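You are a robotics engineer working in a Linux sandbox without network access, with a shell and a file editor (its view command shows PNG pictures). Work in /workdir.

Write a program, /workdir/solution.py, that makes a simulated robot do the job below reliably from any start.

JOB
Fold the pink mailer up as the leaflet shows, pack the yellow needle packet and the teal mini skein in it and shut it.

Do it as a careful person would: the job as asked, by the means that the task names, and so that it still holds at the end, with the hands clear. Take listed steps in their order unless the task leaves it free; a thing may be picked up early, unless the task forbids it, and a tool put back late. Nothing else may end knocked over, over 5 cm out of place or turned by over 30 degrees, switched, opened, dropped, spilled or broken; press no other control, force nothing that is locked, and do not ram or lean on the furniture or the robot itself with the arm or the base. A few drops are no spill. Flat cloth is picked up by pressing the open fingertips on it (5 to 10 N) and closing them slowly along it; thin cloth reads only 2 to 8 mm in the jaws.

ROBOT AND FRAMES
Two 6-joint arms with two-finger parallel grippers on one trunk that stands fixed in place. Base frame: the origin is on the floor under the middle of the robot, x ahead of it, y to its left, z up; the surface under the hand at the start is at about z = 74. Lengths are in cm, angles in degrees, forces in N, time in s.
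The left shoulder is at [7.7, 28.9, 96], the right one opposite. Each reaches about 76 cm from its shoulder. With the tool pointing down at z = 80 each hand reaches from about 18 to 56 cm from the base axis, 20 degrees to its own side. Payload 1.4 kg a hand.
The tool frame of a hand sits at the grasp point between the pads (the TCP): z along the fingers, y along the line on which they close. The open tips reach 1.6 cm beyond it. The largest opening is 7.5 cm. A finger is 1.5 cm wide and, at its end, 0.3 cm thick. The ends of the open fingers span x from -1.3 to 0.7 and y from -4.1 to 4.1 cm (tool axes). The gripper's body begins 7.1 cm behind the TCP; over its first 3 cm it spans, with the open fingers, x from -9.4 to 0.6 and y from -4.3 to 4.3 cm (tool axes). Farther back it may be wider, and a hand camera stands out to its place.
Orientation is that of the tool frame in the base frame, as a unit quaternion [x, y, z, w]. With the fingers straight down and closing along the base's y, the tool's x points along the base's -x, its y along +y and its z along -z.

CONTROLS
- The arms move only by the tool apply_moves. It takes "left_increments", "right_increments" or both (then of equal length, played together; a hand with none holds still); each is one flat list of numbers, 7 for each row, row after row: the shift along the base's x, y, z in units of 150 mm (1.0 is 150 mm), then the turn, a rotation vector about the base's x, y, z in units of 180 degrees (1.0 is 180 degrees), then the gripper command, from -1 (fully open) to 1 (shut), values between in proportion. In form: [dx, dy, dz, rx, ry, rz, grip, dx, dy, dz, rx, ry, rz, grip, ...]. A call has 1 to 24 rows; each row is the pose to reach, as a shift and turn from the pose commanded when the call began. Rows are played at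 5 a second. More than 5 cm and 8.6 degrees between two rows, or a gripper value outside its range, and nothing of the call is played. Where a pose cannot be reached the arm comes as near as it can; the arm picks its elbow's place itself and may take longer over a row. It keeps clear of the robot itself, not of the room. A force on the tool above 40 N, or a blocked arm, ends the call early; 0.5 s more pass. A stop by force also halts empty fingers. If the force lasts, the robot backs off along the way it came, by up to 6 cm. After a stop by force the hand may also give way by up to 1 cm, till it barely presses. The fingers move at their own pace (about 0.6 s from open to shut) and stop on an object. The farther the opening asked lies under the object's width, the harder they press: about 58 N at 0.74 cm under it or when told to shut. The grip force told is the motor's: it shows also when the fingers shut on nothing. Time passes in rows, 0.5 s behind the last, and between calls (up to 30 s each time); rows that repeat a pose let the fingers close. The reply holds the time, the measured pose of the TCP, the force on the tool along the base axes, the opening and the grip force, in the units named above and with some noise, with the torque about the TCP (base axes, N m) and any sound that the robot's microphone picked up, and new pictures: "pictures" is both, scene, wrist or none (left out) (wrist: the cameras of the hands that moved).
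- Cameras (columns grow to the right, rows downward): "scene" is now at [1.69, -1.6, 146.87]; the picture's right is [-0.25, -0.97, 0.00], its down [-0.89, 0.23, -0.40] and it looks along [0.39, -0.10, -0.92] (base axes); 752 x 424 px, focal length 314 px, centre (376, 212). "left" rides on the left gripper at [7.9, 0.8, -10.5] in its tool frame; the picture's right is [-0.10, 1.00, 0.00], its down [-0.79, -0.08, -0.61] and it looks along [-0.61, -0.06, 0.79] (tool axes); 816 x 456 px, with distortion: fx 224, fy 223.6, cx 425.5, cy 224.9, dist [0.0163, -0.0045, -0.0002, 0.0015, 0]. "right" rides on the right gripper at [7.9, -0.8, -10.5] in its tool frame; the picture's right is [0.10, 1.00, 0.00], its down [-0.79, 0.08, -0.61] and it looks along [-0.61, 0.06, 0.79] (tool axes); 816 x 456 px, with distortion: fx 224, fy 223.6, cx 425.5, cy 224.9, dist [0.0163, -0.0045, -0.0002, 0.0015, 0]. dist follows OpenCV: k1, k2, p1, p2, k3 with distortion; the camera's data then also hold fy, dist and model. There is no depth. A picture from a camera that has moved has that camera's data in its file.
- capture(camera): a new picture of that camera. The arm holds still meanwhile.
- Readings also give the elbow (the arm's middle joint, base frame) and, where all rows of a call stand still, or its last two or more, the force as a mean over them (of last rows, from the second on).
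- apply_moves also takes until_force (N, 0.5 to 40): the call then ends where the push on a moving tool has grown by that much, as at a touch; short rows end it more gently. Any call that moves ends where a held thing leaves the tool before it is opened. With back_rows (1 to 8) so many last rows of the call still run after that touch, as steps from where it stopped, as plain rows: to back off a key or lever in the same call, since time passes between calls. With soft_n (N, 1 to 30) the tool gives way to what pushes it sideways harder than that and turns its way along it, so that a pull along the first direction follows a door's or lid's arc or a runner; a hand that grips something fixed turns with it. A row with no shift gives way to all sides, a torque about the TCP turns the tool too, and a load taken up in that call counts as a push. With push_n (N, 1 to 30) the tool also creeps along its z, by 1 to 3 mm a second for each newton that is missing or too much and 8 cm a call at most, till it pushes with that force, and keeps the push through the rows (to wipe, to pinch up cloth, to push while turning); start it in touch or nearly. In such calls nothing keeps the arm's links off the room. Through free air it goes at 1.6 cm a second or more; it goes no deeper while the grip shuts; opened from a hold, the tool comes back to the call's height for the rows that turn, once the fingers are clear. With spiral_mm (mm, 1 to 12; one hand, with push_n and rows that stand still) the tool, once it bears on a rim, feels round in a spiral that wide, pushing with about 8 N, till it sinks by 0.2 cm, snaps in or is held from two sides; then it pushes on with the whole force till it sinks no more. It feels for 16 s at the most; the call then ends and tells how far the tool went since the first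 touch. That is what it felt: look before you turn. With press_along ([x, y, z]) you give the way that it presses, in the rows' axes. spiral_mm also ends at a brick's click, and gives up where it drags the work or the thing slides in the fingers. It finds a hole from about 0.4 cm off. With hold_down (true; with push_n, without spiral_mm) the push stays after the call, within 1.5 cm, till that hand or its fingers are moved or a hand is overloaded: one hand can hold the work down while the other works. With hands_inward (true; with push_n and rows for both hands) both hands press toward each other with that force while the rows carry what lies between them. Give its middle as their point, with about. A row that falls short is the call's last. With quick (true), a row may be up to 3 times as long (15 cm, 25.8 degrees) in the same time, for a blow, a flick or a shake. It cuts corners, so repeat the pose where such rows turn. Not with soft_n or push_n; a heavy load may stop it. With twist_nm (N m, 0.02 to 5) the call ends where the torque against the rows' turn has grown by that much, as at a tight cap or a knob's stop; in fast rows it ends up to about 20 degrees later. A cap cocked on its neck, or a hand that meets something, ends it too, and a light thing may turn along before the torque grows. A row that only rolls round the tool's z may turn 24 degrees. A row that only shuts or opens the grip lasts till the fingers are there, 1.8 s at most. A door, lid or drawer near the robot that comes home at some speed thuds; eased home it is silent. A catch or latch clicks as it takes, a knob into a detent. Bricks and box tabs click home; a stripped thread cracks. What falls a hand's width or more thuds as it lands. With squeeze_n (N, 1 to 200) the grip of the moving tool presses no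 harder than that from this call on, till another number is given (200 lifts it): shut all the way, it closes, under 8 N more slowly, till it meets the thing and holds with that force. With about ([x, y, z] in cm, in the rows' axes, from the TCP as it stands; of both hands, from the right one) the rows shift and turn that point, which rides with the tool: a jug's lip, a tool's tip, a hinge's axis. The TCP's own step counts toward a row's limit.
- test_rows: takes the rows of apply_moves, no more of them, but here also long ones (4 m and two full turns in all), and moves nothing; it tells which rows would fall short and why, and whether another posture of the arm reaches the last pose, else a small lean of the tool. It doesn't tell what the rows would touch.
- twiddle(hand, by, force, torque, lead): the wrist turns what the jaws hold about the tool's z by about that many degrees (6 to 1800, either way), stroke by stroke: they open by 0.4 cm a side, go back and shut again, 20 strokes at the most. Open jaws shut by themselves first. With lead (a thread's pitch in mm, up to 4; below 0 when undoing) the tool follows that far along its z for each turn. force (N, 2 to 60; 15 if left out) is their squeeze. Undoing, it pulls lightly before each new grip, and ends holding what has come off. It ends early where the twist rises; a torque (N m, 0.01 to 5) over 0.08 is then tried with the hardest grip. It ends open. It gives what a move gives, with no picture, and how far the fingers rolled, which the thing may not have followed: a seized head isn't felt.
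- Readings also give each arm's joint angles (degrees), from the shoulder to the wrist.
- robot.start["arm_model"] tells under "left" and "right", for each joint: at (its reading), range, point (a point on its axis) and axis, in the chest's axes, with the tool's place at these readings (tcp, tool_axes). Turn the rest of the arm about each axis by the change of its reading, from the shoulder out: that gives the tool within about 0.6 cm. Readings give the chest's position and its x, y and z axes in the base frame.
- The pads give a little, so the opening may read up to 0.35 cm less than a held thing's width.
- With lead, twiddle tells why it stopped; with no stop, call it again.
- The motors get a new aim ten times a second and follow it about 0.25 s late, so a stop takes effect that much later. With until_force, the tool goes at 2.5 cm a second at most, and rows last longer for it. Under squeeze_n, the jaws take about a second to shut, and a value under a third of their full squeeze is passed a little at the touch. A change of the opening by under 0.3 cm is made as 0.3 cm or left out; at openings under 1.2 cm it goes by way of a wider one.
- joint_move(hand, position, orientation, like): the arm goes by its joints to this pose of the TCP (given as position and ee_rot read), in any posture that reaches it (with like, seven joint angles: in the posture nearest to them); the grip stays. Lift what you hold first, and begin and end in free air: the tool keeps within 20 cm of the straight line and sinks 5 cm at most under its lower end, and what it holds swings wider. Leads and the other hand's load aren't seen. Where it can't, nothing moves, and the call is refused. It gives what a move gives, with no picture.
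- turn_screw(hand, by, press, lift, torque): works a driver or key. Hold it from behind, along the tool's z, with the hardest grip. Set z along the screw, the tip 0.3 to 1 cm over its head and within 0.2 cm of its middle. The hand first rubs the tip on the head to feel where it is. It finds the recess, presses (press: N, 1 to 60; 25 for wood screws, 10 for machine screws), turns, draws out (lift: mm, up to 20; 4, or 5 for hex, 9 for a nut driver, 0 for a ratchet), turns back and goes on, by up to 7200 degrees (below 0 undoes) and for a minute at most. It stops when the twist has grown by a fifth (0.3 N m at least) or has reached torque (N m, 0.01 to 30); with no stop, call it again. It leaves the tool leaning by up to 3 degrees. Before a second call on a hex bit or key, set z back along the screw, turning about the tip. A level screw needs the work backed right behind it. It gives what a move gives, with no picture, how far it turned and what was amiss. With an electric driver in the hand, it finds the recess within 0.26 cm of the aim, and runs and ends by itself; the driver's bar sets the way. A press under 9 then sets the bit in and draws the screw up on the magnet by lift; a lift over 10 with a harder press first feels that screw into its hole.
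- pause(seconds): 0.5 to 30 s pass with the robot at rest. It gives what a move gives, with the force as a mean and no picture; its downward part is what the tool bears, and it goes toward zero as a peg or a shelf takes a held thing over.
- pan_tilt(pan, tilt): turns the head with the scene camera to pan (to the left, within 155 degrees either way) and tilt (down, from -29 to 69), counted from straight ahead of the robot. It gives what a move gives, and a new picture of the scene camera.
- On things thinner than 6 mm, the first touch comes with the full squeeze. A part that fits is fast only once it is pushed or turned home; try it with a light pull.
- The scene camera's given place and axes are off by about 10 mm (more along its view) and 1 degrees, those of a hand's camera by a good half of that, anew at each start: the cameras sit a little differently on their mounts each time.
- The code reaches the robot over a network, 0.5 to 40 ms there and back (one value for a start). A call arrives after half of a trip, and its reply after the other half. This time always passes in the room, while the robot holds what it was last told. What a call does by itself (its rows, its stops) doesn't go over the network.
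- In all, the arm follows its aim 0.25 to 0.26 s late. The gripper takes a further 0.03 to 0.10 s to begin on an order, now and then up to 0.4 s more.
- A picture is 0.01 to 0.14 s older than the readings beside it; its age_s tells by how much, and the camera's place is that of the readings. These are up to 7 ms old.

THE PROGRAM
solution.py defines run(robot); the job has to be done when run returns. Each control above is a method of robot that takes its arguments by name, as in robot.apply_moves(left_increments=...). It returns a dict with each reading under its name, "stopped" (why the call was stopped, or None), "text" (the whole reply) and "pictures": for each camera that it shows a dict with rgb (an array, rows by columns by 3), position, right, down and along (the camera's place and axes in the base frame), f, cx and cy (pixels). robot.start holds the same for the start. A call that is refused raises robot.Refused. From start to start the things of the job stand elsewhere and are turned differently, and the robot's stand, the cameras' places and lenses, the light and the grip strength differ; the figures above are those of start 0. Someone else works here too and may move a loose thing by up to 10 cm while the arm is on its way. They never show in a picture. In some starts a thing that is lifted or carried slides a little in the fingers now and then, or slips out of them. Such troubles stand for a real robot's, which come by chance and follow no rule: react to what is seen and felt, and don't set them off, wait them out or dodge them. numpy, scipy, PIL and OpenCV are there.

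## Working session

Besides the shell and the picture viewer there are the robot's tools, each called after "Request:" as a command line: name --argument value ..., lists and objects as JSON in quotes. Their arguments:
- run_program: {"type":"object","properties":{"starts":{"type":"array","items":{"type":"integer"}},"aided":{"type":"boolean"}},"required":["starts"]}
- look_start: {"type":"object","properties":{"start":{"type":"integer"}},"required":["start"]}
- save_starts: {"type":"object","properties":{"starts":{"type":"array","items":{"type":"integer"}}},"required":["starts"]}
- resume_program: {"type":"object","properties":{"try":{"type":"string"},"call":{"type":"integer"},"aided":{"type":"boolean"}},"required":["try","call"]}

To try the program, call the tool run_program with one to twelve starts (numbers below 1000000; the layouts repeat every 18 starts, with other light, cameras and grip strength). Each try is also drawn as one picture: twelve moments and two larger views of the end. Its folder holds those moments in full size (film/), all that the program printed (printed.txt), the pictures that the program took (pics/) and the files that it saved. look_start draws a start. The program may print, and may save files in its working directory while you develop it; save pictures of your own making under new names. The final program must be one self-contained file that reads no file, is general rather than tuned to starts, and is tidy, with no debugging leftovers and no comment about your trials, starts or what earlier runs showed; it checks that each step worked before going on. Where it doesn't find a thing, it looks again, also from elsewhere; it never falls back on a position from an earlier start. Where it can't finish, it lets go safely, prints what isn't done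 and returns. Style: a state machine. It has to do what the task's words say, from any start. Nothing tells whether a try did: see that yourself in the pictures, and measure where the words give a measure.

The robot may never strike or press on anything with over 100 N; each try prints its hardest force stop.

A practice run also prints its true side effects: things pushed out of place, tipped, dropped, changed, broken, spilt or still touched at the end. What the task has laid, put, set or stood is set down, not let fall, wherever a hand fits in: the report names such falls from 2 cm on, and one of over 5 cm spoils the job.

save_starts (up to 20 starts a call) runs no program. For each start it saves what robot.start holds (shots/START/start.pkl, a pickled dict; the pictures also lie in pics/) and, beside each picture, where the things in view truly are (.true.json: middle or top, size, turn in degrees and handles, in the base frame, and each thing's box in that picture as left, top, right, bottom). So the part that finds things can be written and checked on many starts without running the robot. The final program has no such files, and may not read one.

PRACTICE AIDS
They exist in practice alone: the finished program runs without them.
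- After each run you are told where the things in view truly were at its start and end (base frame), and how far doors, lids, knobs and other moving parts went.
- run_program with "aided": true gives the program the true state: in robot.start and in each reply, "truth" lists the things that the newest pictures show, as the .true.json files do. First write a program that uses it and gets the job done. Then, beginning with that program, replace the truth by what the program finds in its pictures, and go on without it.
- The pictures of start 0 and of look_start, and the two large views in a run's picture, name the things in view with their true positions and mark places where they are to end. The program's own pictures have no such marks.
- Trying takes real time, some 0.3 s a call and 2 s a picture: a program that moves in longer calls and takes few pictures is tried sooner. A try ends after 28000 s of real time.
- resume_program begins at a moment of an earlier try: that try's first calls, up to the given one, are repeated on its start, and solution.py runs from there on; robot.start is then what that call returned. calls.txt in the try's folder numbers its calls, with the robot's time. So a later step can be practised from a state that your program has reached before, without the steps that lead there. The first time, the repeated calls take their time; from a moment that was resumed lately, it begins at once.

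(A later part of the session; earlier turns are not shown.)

```bash
cd /workdir; cat lib2.py
```

```text
from lib1 import *

# ---------------------------------------------------------------- seeing

CAMERA_AT = {side: np.array([7.9, 0.8 * s, -10.45]) for side, s in SIGN.items()}
FINGER_ENDS = np.array([[0.55, 3.93, 1.6], [0.55, -3.93, 1.6]])
TABLE_TINT = np.array([.14, 0., .16])
ITEMS = {'skein': np.array([8.4, 3.3, 3.3]), 'packet': np.array([8.5, 2.4, 1.7])}
PLAN_X, PLAN_Y = np.meshgrid(np.arange(0, 90, .5), np.arange(-70, 70, .5), indexing='ij')


def pick(image, pixels):
    pixels = np.atleast_2d(pixels).astype('f4')
    flat = pixels.reshape(len(pixels), -1, 2)
    values = cv2.remap(image, flat[..., 0], flat[..., 1], cv2.INTER_LINEAR, borderMode=cv2.BORDER_REPLICATE)
    return values.reshape(pixels.shape[:-1] + image.shape[2:])


def read_pose(reading, side):
    return np.array(reading[side + '_position'], float), Rot.from_quat(reading[side + '_ee_rot']).as_matrix()


def white_balance(rgb):
    """Channel gains that give the table, the bluest large surface in view, its usual tint."""
    pixels = cv2.resize(np.asarray(rgb), None, fx=.125, fy=.125, interpolation=cv2.INTER_AREA).reshape(-1, 3) + 1.
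    pixels = pixels[pixels.min(1) > .45 * np.quantile(pixels[:, 1], .8)]
    tint = np.log(pixels / pixels[:, 1:2])
    lilac = tint[:, 2] + .3 * tint[:, 0]
    mode = tint[np.argsort(lilac)[int(.95 * len(lilac))]]
    for _ in range(6):
        mode = np.median(tint[abs(tint - mode).max(1) < .06], 0)
    return np.exp(TABLE_TINT - mode).astype('f4')


def climb(score, x, units, steps=(4, 2, 1, .5)):
    """Pattern search: moves x by multiples of the rows of units for as long as the score grows."""
    best = score(x)
    for step in steps:
        for _ in range(6):
            before = best
            for move in units * step:
                for trial in (x + move, x - move):
                    value = score(trial)
                    if value > best:
                        best, x = value, trial
                        break
            if best == before:
                break
    return best, x


class View:
    """One picture, with its lens, the readings that go with it, and its pixels sorted by colour."""

    def __init__(self, camera, picture, reading, gains):
        self.camera, self.rgb = camera, np.asarray(picture['rgb'])
        self.position = np.array(picture['position'], float)
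        self.axes = Rot.from_matrix(np.c_[picture['right'], picture['down'], picture['along']]).as_matrix()
        self.focal = np.array([picture['f'], picture.get('fy', picture['f'])], float)
        self.centre = np.array([picture['cx'], picture['cy']], float)
        self.dist = np.array(picture.get('dist', np.zeros(5)), float)
        self.joints = {side: inverse(side, *read_pose(reading, side)) for side in SIGN}
        self.widths = {side: reading[side + '_grip_width'] for side in SIGN}
        if camera in SIGN:
            self.mount = read_pose(reading, camera)[1].T @ self.axes
        self.smooth = cv2.GaussianBlur(self.rgb.astype('f4') * gains, (0, 0), 0.7)
        red, green, blue = cv2.split(self.smooth)
        self.pink = red - 1.05 * blue - np.maximum(green - blue, 0)
        red, green, blue = cv2.split(cv2.GaussianBlur(self.smooth, (0, 0), 0.8) + 1)
        warm, cool, lit = np.log(red / green), np.log(blue / green), np.maximum(red, green) > 22
        self.colours = {'card': lit & (warm > .25) & (cool > -.16) & (warm - cool > .2),
                        'table': lit & (warm > .05) & (warm < .27) & (cool > .085) & (cool < .28),
                        'skein': lit & (warm < -.3) & (cool > -.3) & (cool < .15),
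                        'packet': lit & (warm > .08) & (warm < .4) & (cool < -.4)}
        self.evidence = {}

    def project(self, points, eye, axes):
        local = (points - eye) @ axes
        depth = np.maximum(local[..., 2], 1e-3)
        x, y = np.clip(local[..., 0] / depth, -2.6, 2.6), np.clip(local[..., 1] / depth, -2.6, 2.6)
        k1, k2, p1, p2, k3 = self.dist
        r = x * x + y * y
        gain = 1 + r * (k1 + r * (k2 + r * k3))
        bent = [x * gain + 2 * p1 * x * y + p2 * (r + 2 * x * x), y * gain + p1 * (r + 2 * y * y) + 2 * p2 * x * y]
        return np.stack(bent, -1) * self.focal + self.centre

    def sees(self, points, eye, axes, border=4):
        local, pixels = (points - eye) @ axes, self.project(points, eye, axes)
        size = np.array(self.rgb.shape[1::-1])
        ahead = (local[..., 2] > 2) & (np.linalg.norm(local[..., :2], axis=-1) < 2.4 * local[..., 2])
        return ahead & np.all((pixels > border) & (pixels < size - 1 - border), -1)

    def silhouette(self, polygons, eye, axes):
        """The mask, at half size, that these polygons in space cover."""
        pixels = self.project(np.concatenate(polygons), eye, axes)
        pixels = np.round((pixels - .5) * 4).astype(np.int32)
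        mask, first = np.zeros(np.array(self.rgb.shape[:2]) // 2, np.uint8), 0
        for polygon in polygons:
            cv2.fillPoly(mask, [pixels[first:first + len(polygon)]], 1, shift=3)
            first += len(polygon)
        return mask

    def support(self, colour, polygons, eye, axes, middle):
        """How well a thing of this shape covers its colour and spares the background, in square cm."""
        if colour not in self.evidence:
            against = self.colours['table'] | self.colours['card']
            weight = np.where(self.colours[colour], 1, np.where(against, -1, -.4 * (self.smooth[..., 1] > 70)))
            self.evidence[colour] = cv2.resize(weight.astype('f4'), None, fx=.5, fy=.5, interpolation=cv2.INTER_AREA)
        mask = self.silhouette(polygons, eye, axes)
        covered = cv2.mean(self.evidence[colour], mask)[0] * cv2.countNonZero(mask)
        return covered * (2 * np.linalg.norm(middle - eye) / self.focal[0]) ** 2

    def plan(self, mask, eye, axes, height=0.):
        """A mask as seen from straight above, on the grid PLAN_X, PLAN_Y, if all lay this high over the table."""
        points = np.stack([PLAN_X, PLAN_Y, np.full(PLAN_X.shape, TABLE + height)], -1)
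        return pick(mask.astype('f4'), self.project(points, eye, axes)) * self.sees(points, eye, axes, 1)


def item_faces(name, place):
    """Polygons that together cover the item, lying at x, y with a yaw: a box's faces, or a barrel's sections."""
    if name == 'skein':
        section = np.array([(x, r * s, 0) for s in (1, -1) for x, r in ((-1, .6), (-.4, 1), (.4, 1), (1, .6))[::s]])
        faces = [section @ turn(0, angle) for angle in range(0, 180, 30)]
    else:
        ring = np.array([[-1, -1], [1, -1], [1, 1], [-1, 1]])
        faces = [np.insert(ring, axis, sign, 1) for axis in range(3) for sign in (-1, 1)]
    middle = np.array([place[0], place[1], TABLE + ITEMS[name][2] / 2])
    return [middle + (face * ITEMS[name] / 2) @ turn(2, place[2]).T for face in faces]


def find_item(name, sights):
    """The item's x, y and yaw from (view, eye, axes) triples; None if no view shows it."""
    view, eye, axes = max(sights, key=lambda s: s[0].plan(s[0].colours[name], *s[1:]).sum())
    plan = view.plan(view.colours[name], eye, axes, ITEMS[name][2] / 2)
    peak = np.unravel_index(cv2.GaussianBlur(plan, (0, 0), 5).argmax(), plan.shape)
    blob = (plan > .5) & (np.hypot(PLAN_X - PLAN_X[peak], PLAN_Y - PLAN_Y[peak]) < 9)
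    if blob.sum() < 1.3 * ITEMS[name][0] * ITEMS[name][1]:
        return None
    middle = np.array([PLAN_X[blob].mean(), PLAN_Y[blob].mean(), TABLE])

    def score(place):
        faces = item_faces(name, place)
        return sum(view.support(name, faces, eye, axes, middle) for view, eye, axes in sights)

    start = max((np.r_[middle[:2], yaw] for yaw in range(-90, 90, 15)), key=score)
    x, y, yaw = climb(score, start, np.diag([.2, .2, 2.]))[1]
    return np.array([x, y, (yaw + 90) % 180 - 90])


def match_outline(view, eye, axes, angles, reach):
    """Pairs the mailer's outline with the nearest edges of pink: rim indices, pixels, normals, number sought."""
    points, middle, outward, face = rim_points(eye, angles)
    free = np.isinf(cast(eye, middle + .45 * outward, *fold(angles))).all(0)
    i = np.flatnonzero(free & view.sees(points, eye, axes))
    if not len(i):
        return i, np.zeros((0, 2)), np.zeros((0, 2)), 0
    pixels = view.project(points[i], eye, axes)
    along = view.project(points[i] + .05 * np.cross(face[i], outward[i]), eye, axes) - pixels
    normal = unit(np.c_[along[:, 1], -along[:, 0]])
    normal *= np.sign(np.sum(normal * (view.project(points[i] + .05 * outward[i], eye, axes) - pixels), 1))[:, None]
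    steps = np.arange(-reach - 3, reach + 3.1, .5)
    line = pixels[:, None] + steps[None, :, None] * normal[:, None]
    pink, colour = pick(view.pink, line), pick(view.smooth, line)[:, :-12]
    drop, inside, outside, steps = pink[:, 4:-8] - pink[:, 8:-4], pink[:, :-12], pink[:, 12:], steps[6:-6]
    edge = (inside > .18 * colour[..., 0]) & (outside < .5 * inside) & (inside > 12)
    score = np.where(edge, drop / np.maximum(inside, 10), 0) * np.exp(-.5 * (steps / reach) ** 2)
    row, k = np.arange(len(i)), np.clip(score.argmax(1), 1, len(steps) - 2)
    for _ in range(3):
        k = np.clip(k + (drop[row, k + 1] > drop[row, k]) - 1 * (drop[row, k - 1] > drop[row, k]), 1, len(steps) - 2)
    a, b, c = drop[row, k - 1], drop[row, k], drop[row, k + 1]
    offset = steps[k] + .5 * np.clip((a - c) / (2 * np.minimum(a - 2 * b + c, -1e-3)), -1, 1)
    found = pixels + offset[:, None] * normal
    beyond = 4 + .5 * view.focal[0] / ((points[i] - eye) @ axes)[:, 2]
    lit = pick(view.smooth, found + beyond[:, None] * normal)[:, 2] > .85 * colour[row, k, 2]
    keep = (score.max(1) > .25) & lit
    return i[keep], found[keep], normal[keep], len(i)


def find_finger_ends(views):
    """Pixels of the two open fingers' ends: they stay dark while the background changes between views."""
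    view = views[0]
    bright = np.sort([v.rgb.mean(2) for v in views], 0)[round(.8 * (len(views) - 1))].astype('f4')
    ends = []
    for guess in view.project(FINGER_ENDS, CAMERA_AT[view.camera], view.mount):
        x, y = guess.astype(int) - 30
        patch = cv2.resize(bright[y:y + 80, x:x + 60], None, fx=4, fy=4, interpolation=cv2.INTER_CUBIC)
        level = cv2.threshold(np.clip(patch, 0, 255).astype('u1'), 0, 1, cv2.THRESH_OTSU)[0]
        for _ in range(2):
            labels = cv2.connectedComponents((patch < level).astype('u1'))[1]
            rows, columns = np.nonzero(labels == np.bincount(labels[-1][labels[-1] > 0], minlength=2).argmax())
            top = rows.min()
            middle = columns[rows < top + 10].mean()
            above = patch[max(top - 24, 0):max(top - 12, 1), max(int(middle) - 10, 0):int(middle) + 10]
            level = (np.median(patch[rows, columns][rows < top + 60]) + np.median(above)) / 2
        ends.append([x + (middle + .5) / 4 - .5, y + top / 4 - .5])
    return np.array(ends)


class Belief:
    """Kalman estimate of the arms' joint offsets, the cameras' mounts, and the mailer's pose and fold angles."""

    OFFSETS = {'left': slice(0, 6), 'right': slice(6, 12)}
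    MOUNT = {'left': slice(12, 18), 'right': slice(18, 24), 'scene': slice(24, 30)}
    SHIFT = {'left': slice(30, 33), 'right': slice(33, 36)}
    POSE, ANGLES = slice(36, 42), slice(42, 42 + len(PANELS))
    BACKLASH = np.array([.1, .12, .1, .15, .2, .3])

    def __init__(self):
        self.x = np.zeros(self.ANGLES.stop)
        self.x[self.POSE] = [40, 0, TABLE, 0, 0, -90]
        spread = ([1.2, 1, 1, 3, 3, 3] * 2 + [.5] * 12 + [1, 1, 1.5, 1, 1, 1]
                  + [.5] * 6 + [20, 20, .05, .05, .05, 90] + [.02] * len(PANELS))
        link = np.eye(len(self.x))
        for side, s in SIGN.items():
            p, _, points, axes = chain(side, inverse(side, np.array([35, 10 * s, 85.]), DOWN))
            link[self.SHIFT[side], self.OFFSETS[side]] = -np.radians(np.cross(axes, p - points)).T
        self.cov = link @ np.diag(np.square(spread)) @ link.T

    def reset(self, k, value, spread):
        self.x[k], self.cov[k, :], self.cov[:, k] = value, 0, 0
        self.cov[k, k] = spread ** 2

    def expect(self, panel, angle, spread):
        self.reset(self.ANGLES.start + PANEL[panel], angle, spread)

    def place(self, x, y, yaw, spread, spread_yaw):
        for k, value, s in ((0, x, spread), (1, y, spread), (5, yaw, spread_yaw)):
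            self.reset(self.POSE.start + k, value, s)

    def loosen(self, spread, spread_yaw):
        for k, s in ((0, spread), (1, spread), (5, spread_yaw)):
            self.cov[self.POSE.start + k, self.POSE.start + k] += s ** 2

    def unsettle(self, spread):
        """Allows for a small change in the panels that have been bent and are not locked."""
        for k in range(self.ANGLES.start, self.ANGLES.stop):
            if self.cov[k, k] > .01:
                self.cov[k, k] += spread ** 2

    def angle(self, panel):
        return self.x[self.ANGLES][PANEL[panel]]

    def spread(self, panel):
        return np.sqrt(np.diag(self.cov)[self.ANGLES][PANEL[panel]])

    def frame(self, x=None):
        pose = (self.x if x is None else x)[self.POSE]
        return pose[:3].copy(), spin([pose[3], pose[4], 0]) @ turn(2, pose[5])

    def camera(self, view, x=None, lash=np.zeros(6)):
        """The camera's true place and axes in the base frame."""
        x = self.x if x is None else x
        mount = x[self.MOUNT[view.camera]]
        if view.camera == 'scene':
            return view.position + view.axes @ (mount[:3] + .1 * lash[:3]), view.axes @ spin(mount[3:] + .1 * lash[3:])
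        p, R = forward(view.camera, view.joints[view.camera] + x[self.OFFSETS[view.camera]] + lash)
        p = p + x[self.SHIFT[view.camera]]
        return p + R @ (CAMERA_AT[view.camera] + mount[:3]), R @ spin(mount[3:]) @ view.mount

    def eye(self, view, x=None, lash=np.zeros(6)):
        """The camera's place and axes in the mailer frame."""
        (origin, frame), (p, R) = self.frame(x), self.camera(view, x, lash)
        return frame.T @ (p - origin), frame.T @ R

    def learn_finger_ends(self, views):
        view, seen = views[0], find_finger_ends(views).ravel()
        k = self.MOUNT[view.camera]

        def predict(mount):
            return view.project(FINGER_ENDS, CAMERA_AT[view.camera] + mount[:3], spin(mount[3:]) @ view.mount).ravel()

        x = self.x.copy()
        for _ in range(3):
            slope = np.zeros((4, len(x)))
            slope[:, k] = np.array([(predict(x[k] + 1e-3 * e) - predict(x[k])) / 1e-3 for e in np.eye(6)]).T
            gain = self.cov @ slope.T @ np.linalg.inv(slope @ self.cov @ slope.T + .6 ** 2 * np.eye(4))
            x = self.x + gain @ (seen - predict(x[k]) + slope @ (x - self.x))
        self.x, self.cov = x, self.cov - gain @ slope @ self.cov

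    def linearise(self, view, x, lash, i, found, normal):
        """Distances of the matched edges from the predicted outline, and their slopes over state and backlash."""
        eye, axes = self.eye(view, x, lash)
        angles = x[self.ANGLES]
        points = rim_points(eye, angles, i)[0]

        def miss(points, eye, axes):
            return np.sum((view.project(points, eye, axes) - found) * normal, 1)

        error, full = miss(points, eye, axes), np.r_[x, lash]
        slope = np.zeros((len(i), len(full)))
        used = np.r_[self.MOUNT[view.camera], self.POSE, len(x):len(full)]
        if view.camera in SIGN:
            used = np.r_[used, self.OFFSETS[view.camera], self.SHIFT[view.camera]]
        for k, step in zip(used, 1e-3 * np.eye(len(full))[used]):
            moved = full + step
            slope[:, k] = (miss(points, *self.eye(view, moved[:-6], moved[-6:])) - error) / 1e-3
        for k in np.flatnonzero(np.diag(self.cov)[self.ANGLES] > .01):
            bent = rim_points(eye, angles + 1e-2 * np.eye(len(angles))[k], i)[0]
            slope[:, self.ANGLES.start + k] = np.clip((miss(bent, eye, axes) - error) / 1e-2, -20, 20)
        return error, slope

    def fit(self, views, reaches, start=None):
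        """Fits the outline in the views: state, covariance, and the number of edge points that agree."""
        n = len(self.x)
        prior = np.diag(np.r_[np.zeros(n), np.tile(self.BACKLASH ** -2, len(views))])
        prior[:n, :n] = np.linalg.inv(self.cov)
        mean = np.r_[self.x, np.zeros(6 * len(views))]
        state = mean.copy()
        if start is not None:
            state[:n] = start
        for reach in reaches:
            slots = [np.r_[:n, n + 6 * j:n + 6 * j + 6] for j in range(len(views))]
            matches = [match_outline(view, *self.eye(view, state[:n], state[slot[n:]]), state[self.ANGLES], reach)
                       for view, slot in zip(views, slots)]
            scale = max(.6, reach / 4)
            for _ in range(2):
                info, pull, agree = prior.copy(), prior @ (state - mean), 0
                for view, slot, match in zip(views, slots, matches):
                    if len(match[0]):
                        error, slope = self.linearise(view, state[:n], state[slot[n:]], *match[:3])
                        weight = (1 + (error / scale) ** 2) ** -2 / (2 * scale) ** 2
                        info[np.ix_(slot, slot)] += slope.T @ (slope * weight[:, None])
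                        pull[slot] += slope.T @ (weight * error)
                        agree += int(np.sum(abs(error) < 1.2))
                state = state - np.linalg.solve(info, pull)
        return state[:n], np.linalg.inv(info)[:n, :n], agree

    def update(self, views, reaches=(8, 5, 3, 3), start=None):
        for side in SIGN:
            for block, spread in ((self.SHIFT[side], .04), (self.OFFSETS[side], .03)):
                self.cov[block, block] += spread ** 2 * np.eye(block.stop - block.start)
        self.x, self.cov, agree = self.fit(views, reaches, start)
        return agree

    def polygons(self, x=None):
        """The panels' outlines in the base frame."""
        origin, frame = self.frame(x)
        return [origin + corners @ frame.T for corners in panel_corners((self.x if x is None else x)[self.ANGLES])]

    def misfit(self, view):
        """The share of the mailer's silhouette that shows table, or that card next to it sticks out by."""
        mask = view.silhouette(self.polygons(), *self.camera(view))
        inner, outer, around = (cv2.morphologyEx(mask, kind, np.ones((size, size), 'u1')) > 0 for kind, size in
                                ((cv2.MORPH_ERODE, 3), (cv2.MORPH_DILATE, 3), (cv2.MORPH_DILATE, 13)))
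        table, card = (view.colours[colour][:2 * len(mask):2, :2 * len(mask.T):2] for colour in ('table', 'card'))
        if np.sum(card & inner) < .1 * inner.sum():
            return 1.
        return (np.sum(table & inner) + np.sum(card & around & ~outer)) / max(inner.sum(), 1)

    def locate(self, view):
        """Searches the whole table for the mailer as it is thought to be folded."""
        eye, axes = self.camera(view)
        seen = view.plan(view.colours['card'], eye, axes) - view.plan(view.colours['table'], eye, axes)
        seen = cv2.copyMakeBorder(seen, 50, 50, 50, 50, cv2.BORDER_CONSTANT)
        trial, best = self.x.copy(), (-np.inf,)
        trial[self.POSE][:2] = 40, 0
        for yaw in range(-180, 180, 5):
            trial[self.POSE][5] = yaw
            mask = cv2.resize(view.silhouette(self.polygons(trial), eye, axes), None, fx=2, fy=2)
            _, value, _, (column, row) = cv2.minMaxLoc(cv2.matchTemplate(seen, view.plan(mask, eye, axes), cv2.TM_CCORR))
            best = max(best, (value, 40 + (row - 50) / 2, (column - 50) / 2, wrap(yaw + 90) - 90))
        self.place(*best[1:], 1, 3)

    def aim_camera(self, view):
        """Moves the estimate, within its spread, to where the silhouette in this view fits best."""
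        eye, axes = self.eye(view)
        slope = np.array([np.r_[moved - eye, 20 * np.radians(between(axes, turned))] for moved, turned in
                          (self.eye(view, self.x + step) for step in 1e-3 * np.eye(len(self.x)))]).T / 1e-3
        variance, directions = np.linalg.eigh(slope @ self.cov @ slope.T)
        units = (self.cov @ slope.T @ directions / np.sqrt(variance)).T

        def score(z):
            x = self.x + z @ units
            return view.support('card', self.polygons(x), *self.camera(view, x), self.frame(x)[0]) - z @ z

        return self.x + climb(score, np.zeros(6), np.eye(6), (1, .5, .25, .12))[1] @ units

    def choose(self, views, outcomes):
        """Takes on the outcome (panel: angle) whose silhouette fits the views best, with pose and angles adjusted."""
        cameras, middle, results = [self.camera(view) for view in views], self.frame()[0], []
        for outcome in outcomes:
            expected, free = self.x.copy(), [self.ANGLES.start + PANEL[panel] for panel in outcome]
            expected[free] = list(outcome.values())

            def score(x):
                polygons = self.polygons(x)
                return (sum(view.support('card', polygons, *camera, middle) for view, camera in zip(views, cameras))
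                        - .15 * np.sum(abs(x - expected)[free]))

            units = np.eye(len(expected))[[*(self.POSE.start + np.array([0, 1, 5])), *free]]
            results.append((*climb(score, expected, units * np.c_[[.25, .25, 1] + [3] * len(free)]), outcome))
        _, x, outcome = max(results, key=lambda result: result[0])
        self.place(*x[self.POSE][[0, 1, 5]], .5, 1.5)
        for panel in outcome:
            self.expect(panel, x[self.ANGLES][PANEL[panel]], 4)
```

```bash
cd /workdir; cat lib3.py; cat lg.sh; cat pp.py
```

```text
from lib2 import *

# ---------------------------------------------------------------- moving

TIP = np.array([0.1, 0., 1.6])
FRICTION = np.array([.06, .3, .3, .65, .55, .8])
STIFFNESS = np.array([240., 380., 380., 15., 15., 13.])


class Trouble(Exception):
    """A step of the job cannot be done as planned."""


class Slipped(Trouble):
    """What the hand carried has left it."""


def attitude(yaw=0., inward=0., ahead=0.):
    """The right hand's orientation in the mailer frame: turned about itself (0: camera to the front,
    90: camera outward), then with the tips leaning inward, then with the tips leaning toward the lid."""
    return turn(0, ahead) @ turn(1, inward) @ turn(2, 90 + yaw) @ DOWN


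def fingertip(finger, width):
    """The end of the right hand's inner (1) or outer (-1) finger, in the tool frame."""
    return TIP + [0, finger * (width / 2 + .15), 0]


class Pose:
    """A true pose of the TCP in the base frame, the opening, and the force that a point of the hand shall exert."""

    def __init__(self, p, R, width=None, force=None, tip=TIP):
        self.p, self.R, self.width, self.tip = np.array(p, float), R, width, tip
        self.force = np.zeros(3) if force is None else np.array(force, float)

    def toward(self, other, part):
        return Pose(self.p + part * (other.p - self.p), spin(part * between(self.R, other.R)) @ self.R,
                    self.width + part * (other.width - self.width), self.force + part * (other.force - self.force),
                    self.tip + part * (other.tip - self.tip))

    def moved(self, shift=(0, 0, 0), width=None, force=None):
        return Pose(self.p + shift, self.R, width, force, self.tip)


class Arm:
    """What one arm was last told, and how its joints' friction is being made up for."""

    def __init__(self, side, reading):
        self.sent = read_pose(reading, side)
        self.joints = inverse(side, *self.sent)
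        self.lead, self.in_step = np.zeros(6), True
        self.aim = Pose(*self.sent, reading[side + '_grip_width'])


class Rig:
    """The robot, driven in true poses: readings and commands pass through the belief's calibration."""

    def __init__(self, robot):
        self.robot, self.reading, self.belief = robot, robot.start, Belief()
        self.arms, self.gains, self.swaying = {side: Arm(side, robot.start) for side in SIGN}, {}, False

    def call(self, control, **arguments):
        try:
            reply = getattr(self.robot, control)(**arguments)
        except self.robot.Refused as refusal:
            raise Trouble(str(refusal)) from refusal
        if 'left_position' in reply:
            self.reading = reply
        self.swaying = control in ('apply_moves', 'joint_move')
        return reply

    def view(self, camera):
        if self.swaying:
            self.wait(.5)
        picture = self.call('capture', camera=camera)['pictures'][camera]
        if camera not in self.gains:
            self.gains[camera] = white_balance(picture['rgb'])
        return View(camera, picture, self.reading, self.gains[camera])

    def wait(self, seconds):
        self.call('pause', seconds=seconds)

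    def joints_read(self, side):
        q = inverse(side, *read_pose(self.reading, side))
        return np.delete(self.reading[side + '_joint angles'], 2) if q is None else q

    def joints_for(self, side, pose):
        q = inverse(side, pose.p - self.belief.x[Belief.SHIFT[side]], pose.R)
        return None if q is None else q - self.belief.x[Belief.OFFSETS[side]]

    def pose_at(self, side, q):
        p, R = forward(side, q + self.belief.x[Belief.OFFSETS[side]])
        return Pose(p + self.belief.x[Belief.SHIFT[side]], R)

    def pose(self, side):
        return self.pose_at(side, self.joints_read(side))

    def on(self, side, point, R, width=None, force=(0, 0, 0), tip=TIP):
        """The pose that puts a hand's tip on a point of the mailer frame; for the left hand all is mirrored."""
        origin, frame = self.belief.frame()
        frame, mirror = frame * [-SIGN[side], 1, 1], np.array([1, -SIGN[side], 1])
        return Pose(origin + frame @ (point - R @ tip), frame @ R * mirror, width, frame @ force, tip * mirror)

    def command(self, side, pose):
        """The pose to send so that the arm gets to this true pose in spite of friction, and exerts its force."""
        arm, q = self.arms[side], self.joints_for(side, pose)
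        if q is None:
            raise Trouble(f'the {side} arm cannot reach {np.round(pose.p)}')
        arm.lead = np.clip(arm.lead + 8 * (q - arm.joints), -FRICTION, FRICTION)
        arm.joints, arm.aim = q, pose
        p, R, points, axes = chain(side, q)
        torque = np.cross(axes, p + R @ pose.tip - points) @ pose.force / 100
        q = q + arm.lead + np.degrees(torque / STIFFNESS)
        return forward(side, np.clip(q, JOINT_LOW + .5, JOINT_HIGH - .5))

    def move(self, step=3., squeeze=None, carrying=False, **paths):
        """Plays the hands' lists of poses together, at so many cm a row."""
        paths = {side: path if isinstance(path, list) else [path] for side, path in paths.items()}
        rows = []
        for k in range(max(map(len, paths.values()))):
            legs, count = {}, 1
            for side, path in paths.items():
                start, goal = self.arms[side].aim, path[min(k, len(path) - 1)]
                goal = Pose(goal.p, goal.R, start.width if goal.width is None else goal.width, goal.force, goal.tip)
                legs[side] = start, goal
                count = max(count, np.linalg.norm(goal.p - start.p) / step, np.linalg.norm(goal.force - start.force) / 3,
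                            np.linalg.norm(between(start.R, goal.R)) / min(7., 6. * step),
                            abs(goal.width - start.width) / (2 * step))
            count = int(np.ceil(count - 1e-6))
            for j in range(1, count + 1):
                poses = {side: start.toward(goal, j / count) for side, (start, goal) in legs.items()}
                rows.append({side: Pose(*self.command(side, pose), pose.width) for side, pose in poses.items()})
        self.play(rows, squeeze, carrying)

    def short_rows(self, rows, gently):
        """The rows, with more between them where a step would be too long."""
        last, short = {side: Pose(*self.arms[side].sent, row.width) for side, row in rows[0].items()}, []
        for row in rows:
            shift, angle = (.25, 1.2) if gently and not short else (4.8, 8.4)
            count = int(max(max(np.linalg.norm(row[s].p - last[s].p) / shift,
                                np.linalg.norm(between(last[s].R, row[s].R)) / angle) for s in row)) + 1
            short += [{s: last[s].toward(row[s], j / count) for s in row} for j in range(1, count + 1)]
            last = row
        return short

    def play(self, rows, squeeze, carrying):
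        """Sends the rows. Card that slides out from between the fingers ends a call, but not the move."""
        stops, stopped = 0, None
        while rows:
            rows, arguments = self.short_rows(rows, bool(stopped)), {'squeeze_n': squeeze} if squeeze else {}
            batch, rows = rows[:24], rows[24:]
            for side in batch[0]:
                p, R = self.arms[side].sent
                arguments[side + '_increments'] = [
                    float(value) for row in batch for value in
                    (*(row[side].p - p) / 15, *between(R, row[side].R) / 180, np.clip(1 - row[side].width / 3.75, -1, 1))]
            stopped = self.call('apply_moves', **arguments)['stopped']
            for side, row in batch[-1].items():
                self.arms[side].sent = row.p, row.R
            if stopped:
                for arm in self.arms.values():
                    arm.in_step = False
                stops, slid, number = stops + 1, 'left the tool' in stopped, re.search(r'row (\d+)', stopped)
                if carrying or not slid or stops > 8:
                    for side in SIGN:
                        self.forget_command(side)
                    raise (Slipped if slid else Trouble)(stopped)
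                holding = {side: Pose(*arm.sent, arm.aim.width) for side, arm in self.arms.items()}
                rows = [{**holding, **row} for row in batch[int(number[1]) - 1 if number else 0:] + rows]
                for side, arm in self.arms.items():
                    arm.sent = read_pose(self.reading, side)

    def forget_command(self, side):
        """Takes up the arm where it stands, after a move that ended early."""
        arm, width = self.arms[side], self.arms[side].aim.width
        arm.sent, arm.joints, arm.aim = read_pose(self.reading, side), self.joints_read(side), self.pose(side)
        arm.lead, arm.aim.width = np.zeros(6), width

    def get_in_step(self, side):
        """After a stop the robot's own command is not known exactly: tells it anew, in free air."""
        arm = self.arms[side]
        if not arm.in_step:
            p, R = arm.sent
            self.call('joint_move', hand=side, position=p.tolist(), orientation=Rot.from_matrix(R).as_quat().tolist(),
                      like=list(self.reading[side + '_joint angles']))
            arm.in_step = True

    def miss(self, side):
        now, aim = self.pose(side), self.arms[side].aim
        return now.p + now.R @ TIP - aim.p - aim.R @ TIP
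#!/bin/bash
# lg.sh RUN [from to]: summary or the calls in a range
f=$(ls runs/$1*/log.txt | head -1)
if [ -z "$2" ]; then grep -v '^ [0-9]' $f | cut -c1-${W:-210}; else awk -v a=$2 -v b=$3 '/^ [0-9]/{n=$1} /^== [0-9]/{n=$2+.5} n>=a&&n<=b' $f | cut -c1-${W:-190}; fi
# helpers for offline work on a run's data.pkl
import pickle,glob,json,os
from job import *
np.set_printoptions(precision=1,suppress=True,linewidth=200)
class Run:
    def __init__(s,name):
        s.dir=glob.glob(f'runs/{name}*')[0]; s.__dict__.update(pickle.load(open(s.dir+'/data.pkl','rb'))); s.files=None
    def rgb(s,k):
        if s.files is None:
            f=s.dir+'/keys.pkl'
            if not os.path.exists(f): pickle.dump({int(cv2.imread(p)[::7,::7].sum()):p for p in glob.glob(s.dir+'/pics/*.png')},open(f,'wb'))
            s.files=pickle.load(open(f,'rb'))
        return cv2.imread(s.files[s.shots[k]['key']])[...,::-1].copy()
    def view(s,k):
        h=s.shots[k]; return View(h['camera'],dict(h['pic'],rgb=s.rgb(k)),h['reading'],s.looks[-1]['gains'][h['camera']])
    def belief(s,look,truth=False):
        B=Belief(); B.x,B.cov=look['x'].copy(),look['cov'].copy()
        if truth: B.x=look['after'].copy(); B.x[B.ANGLES]=s.shots[look['last']-1]['tang']
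        return B
def overlay(view,B,scale=1,draw=True):
    im=cv2.resize(view.rgb,None,fx=scale,fy=scale,interpolation=cv2.INTER_CUBIC); eye,axes=B.eye(view); A=B.x[B.ANGLES]
    pts,mid,out,face=rim_points(eye,A); vis=cast(eye,pts,*fold(A)).min(0)>.985; px=view.project(pts,eye,axes)
    if draw:
        for p in px[vis&view.sees(pts,eye,axes)]: cv2.circle(im,tuple(np.round(((p+.5)*scale-.5)*8).astype(int).tolist()),6,(0,255,0),-1,cv2.LINE_AA,3)
    return im,px
def crop(view,B,size=460,draw=True,pad=10):
    _,px=overlay(view,B); lo=np.maximum(px.min(0)-pad,0); hi=np.minimum(px.max(0)+pad,view.rgb.shape[1::-1]); sc=size/max(hi-lo)
    im=overlay(view,B,sc,draw)[0]; a,b=(lo*sc).astype(int),(hi*sc).astype(int); im=im[a[1]:b[1],a[0]:b[0]][:size,:size]
    out=np.zeros((size,size,3),'u1'); out[:im.shape[0],:im.shape[1]]=im; return out
def sheet(tiles,cols,path='v/a.png'):
    tiles=list(tiles)
    while len(tiles)%cols: tiles.append(tiles[0]*0)
    cv2.imwrite(path,np.vstack([np.hstack(tiles[i:i+cols]) for i in range(0,len(tiles),cols)])[...,::-1])
```

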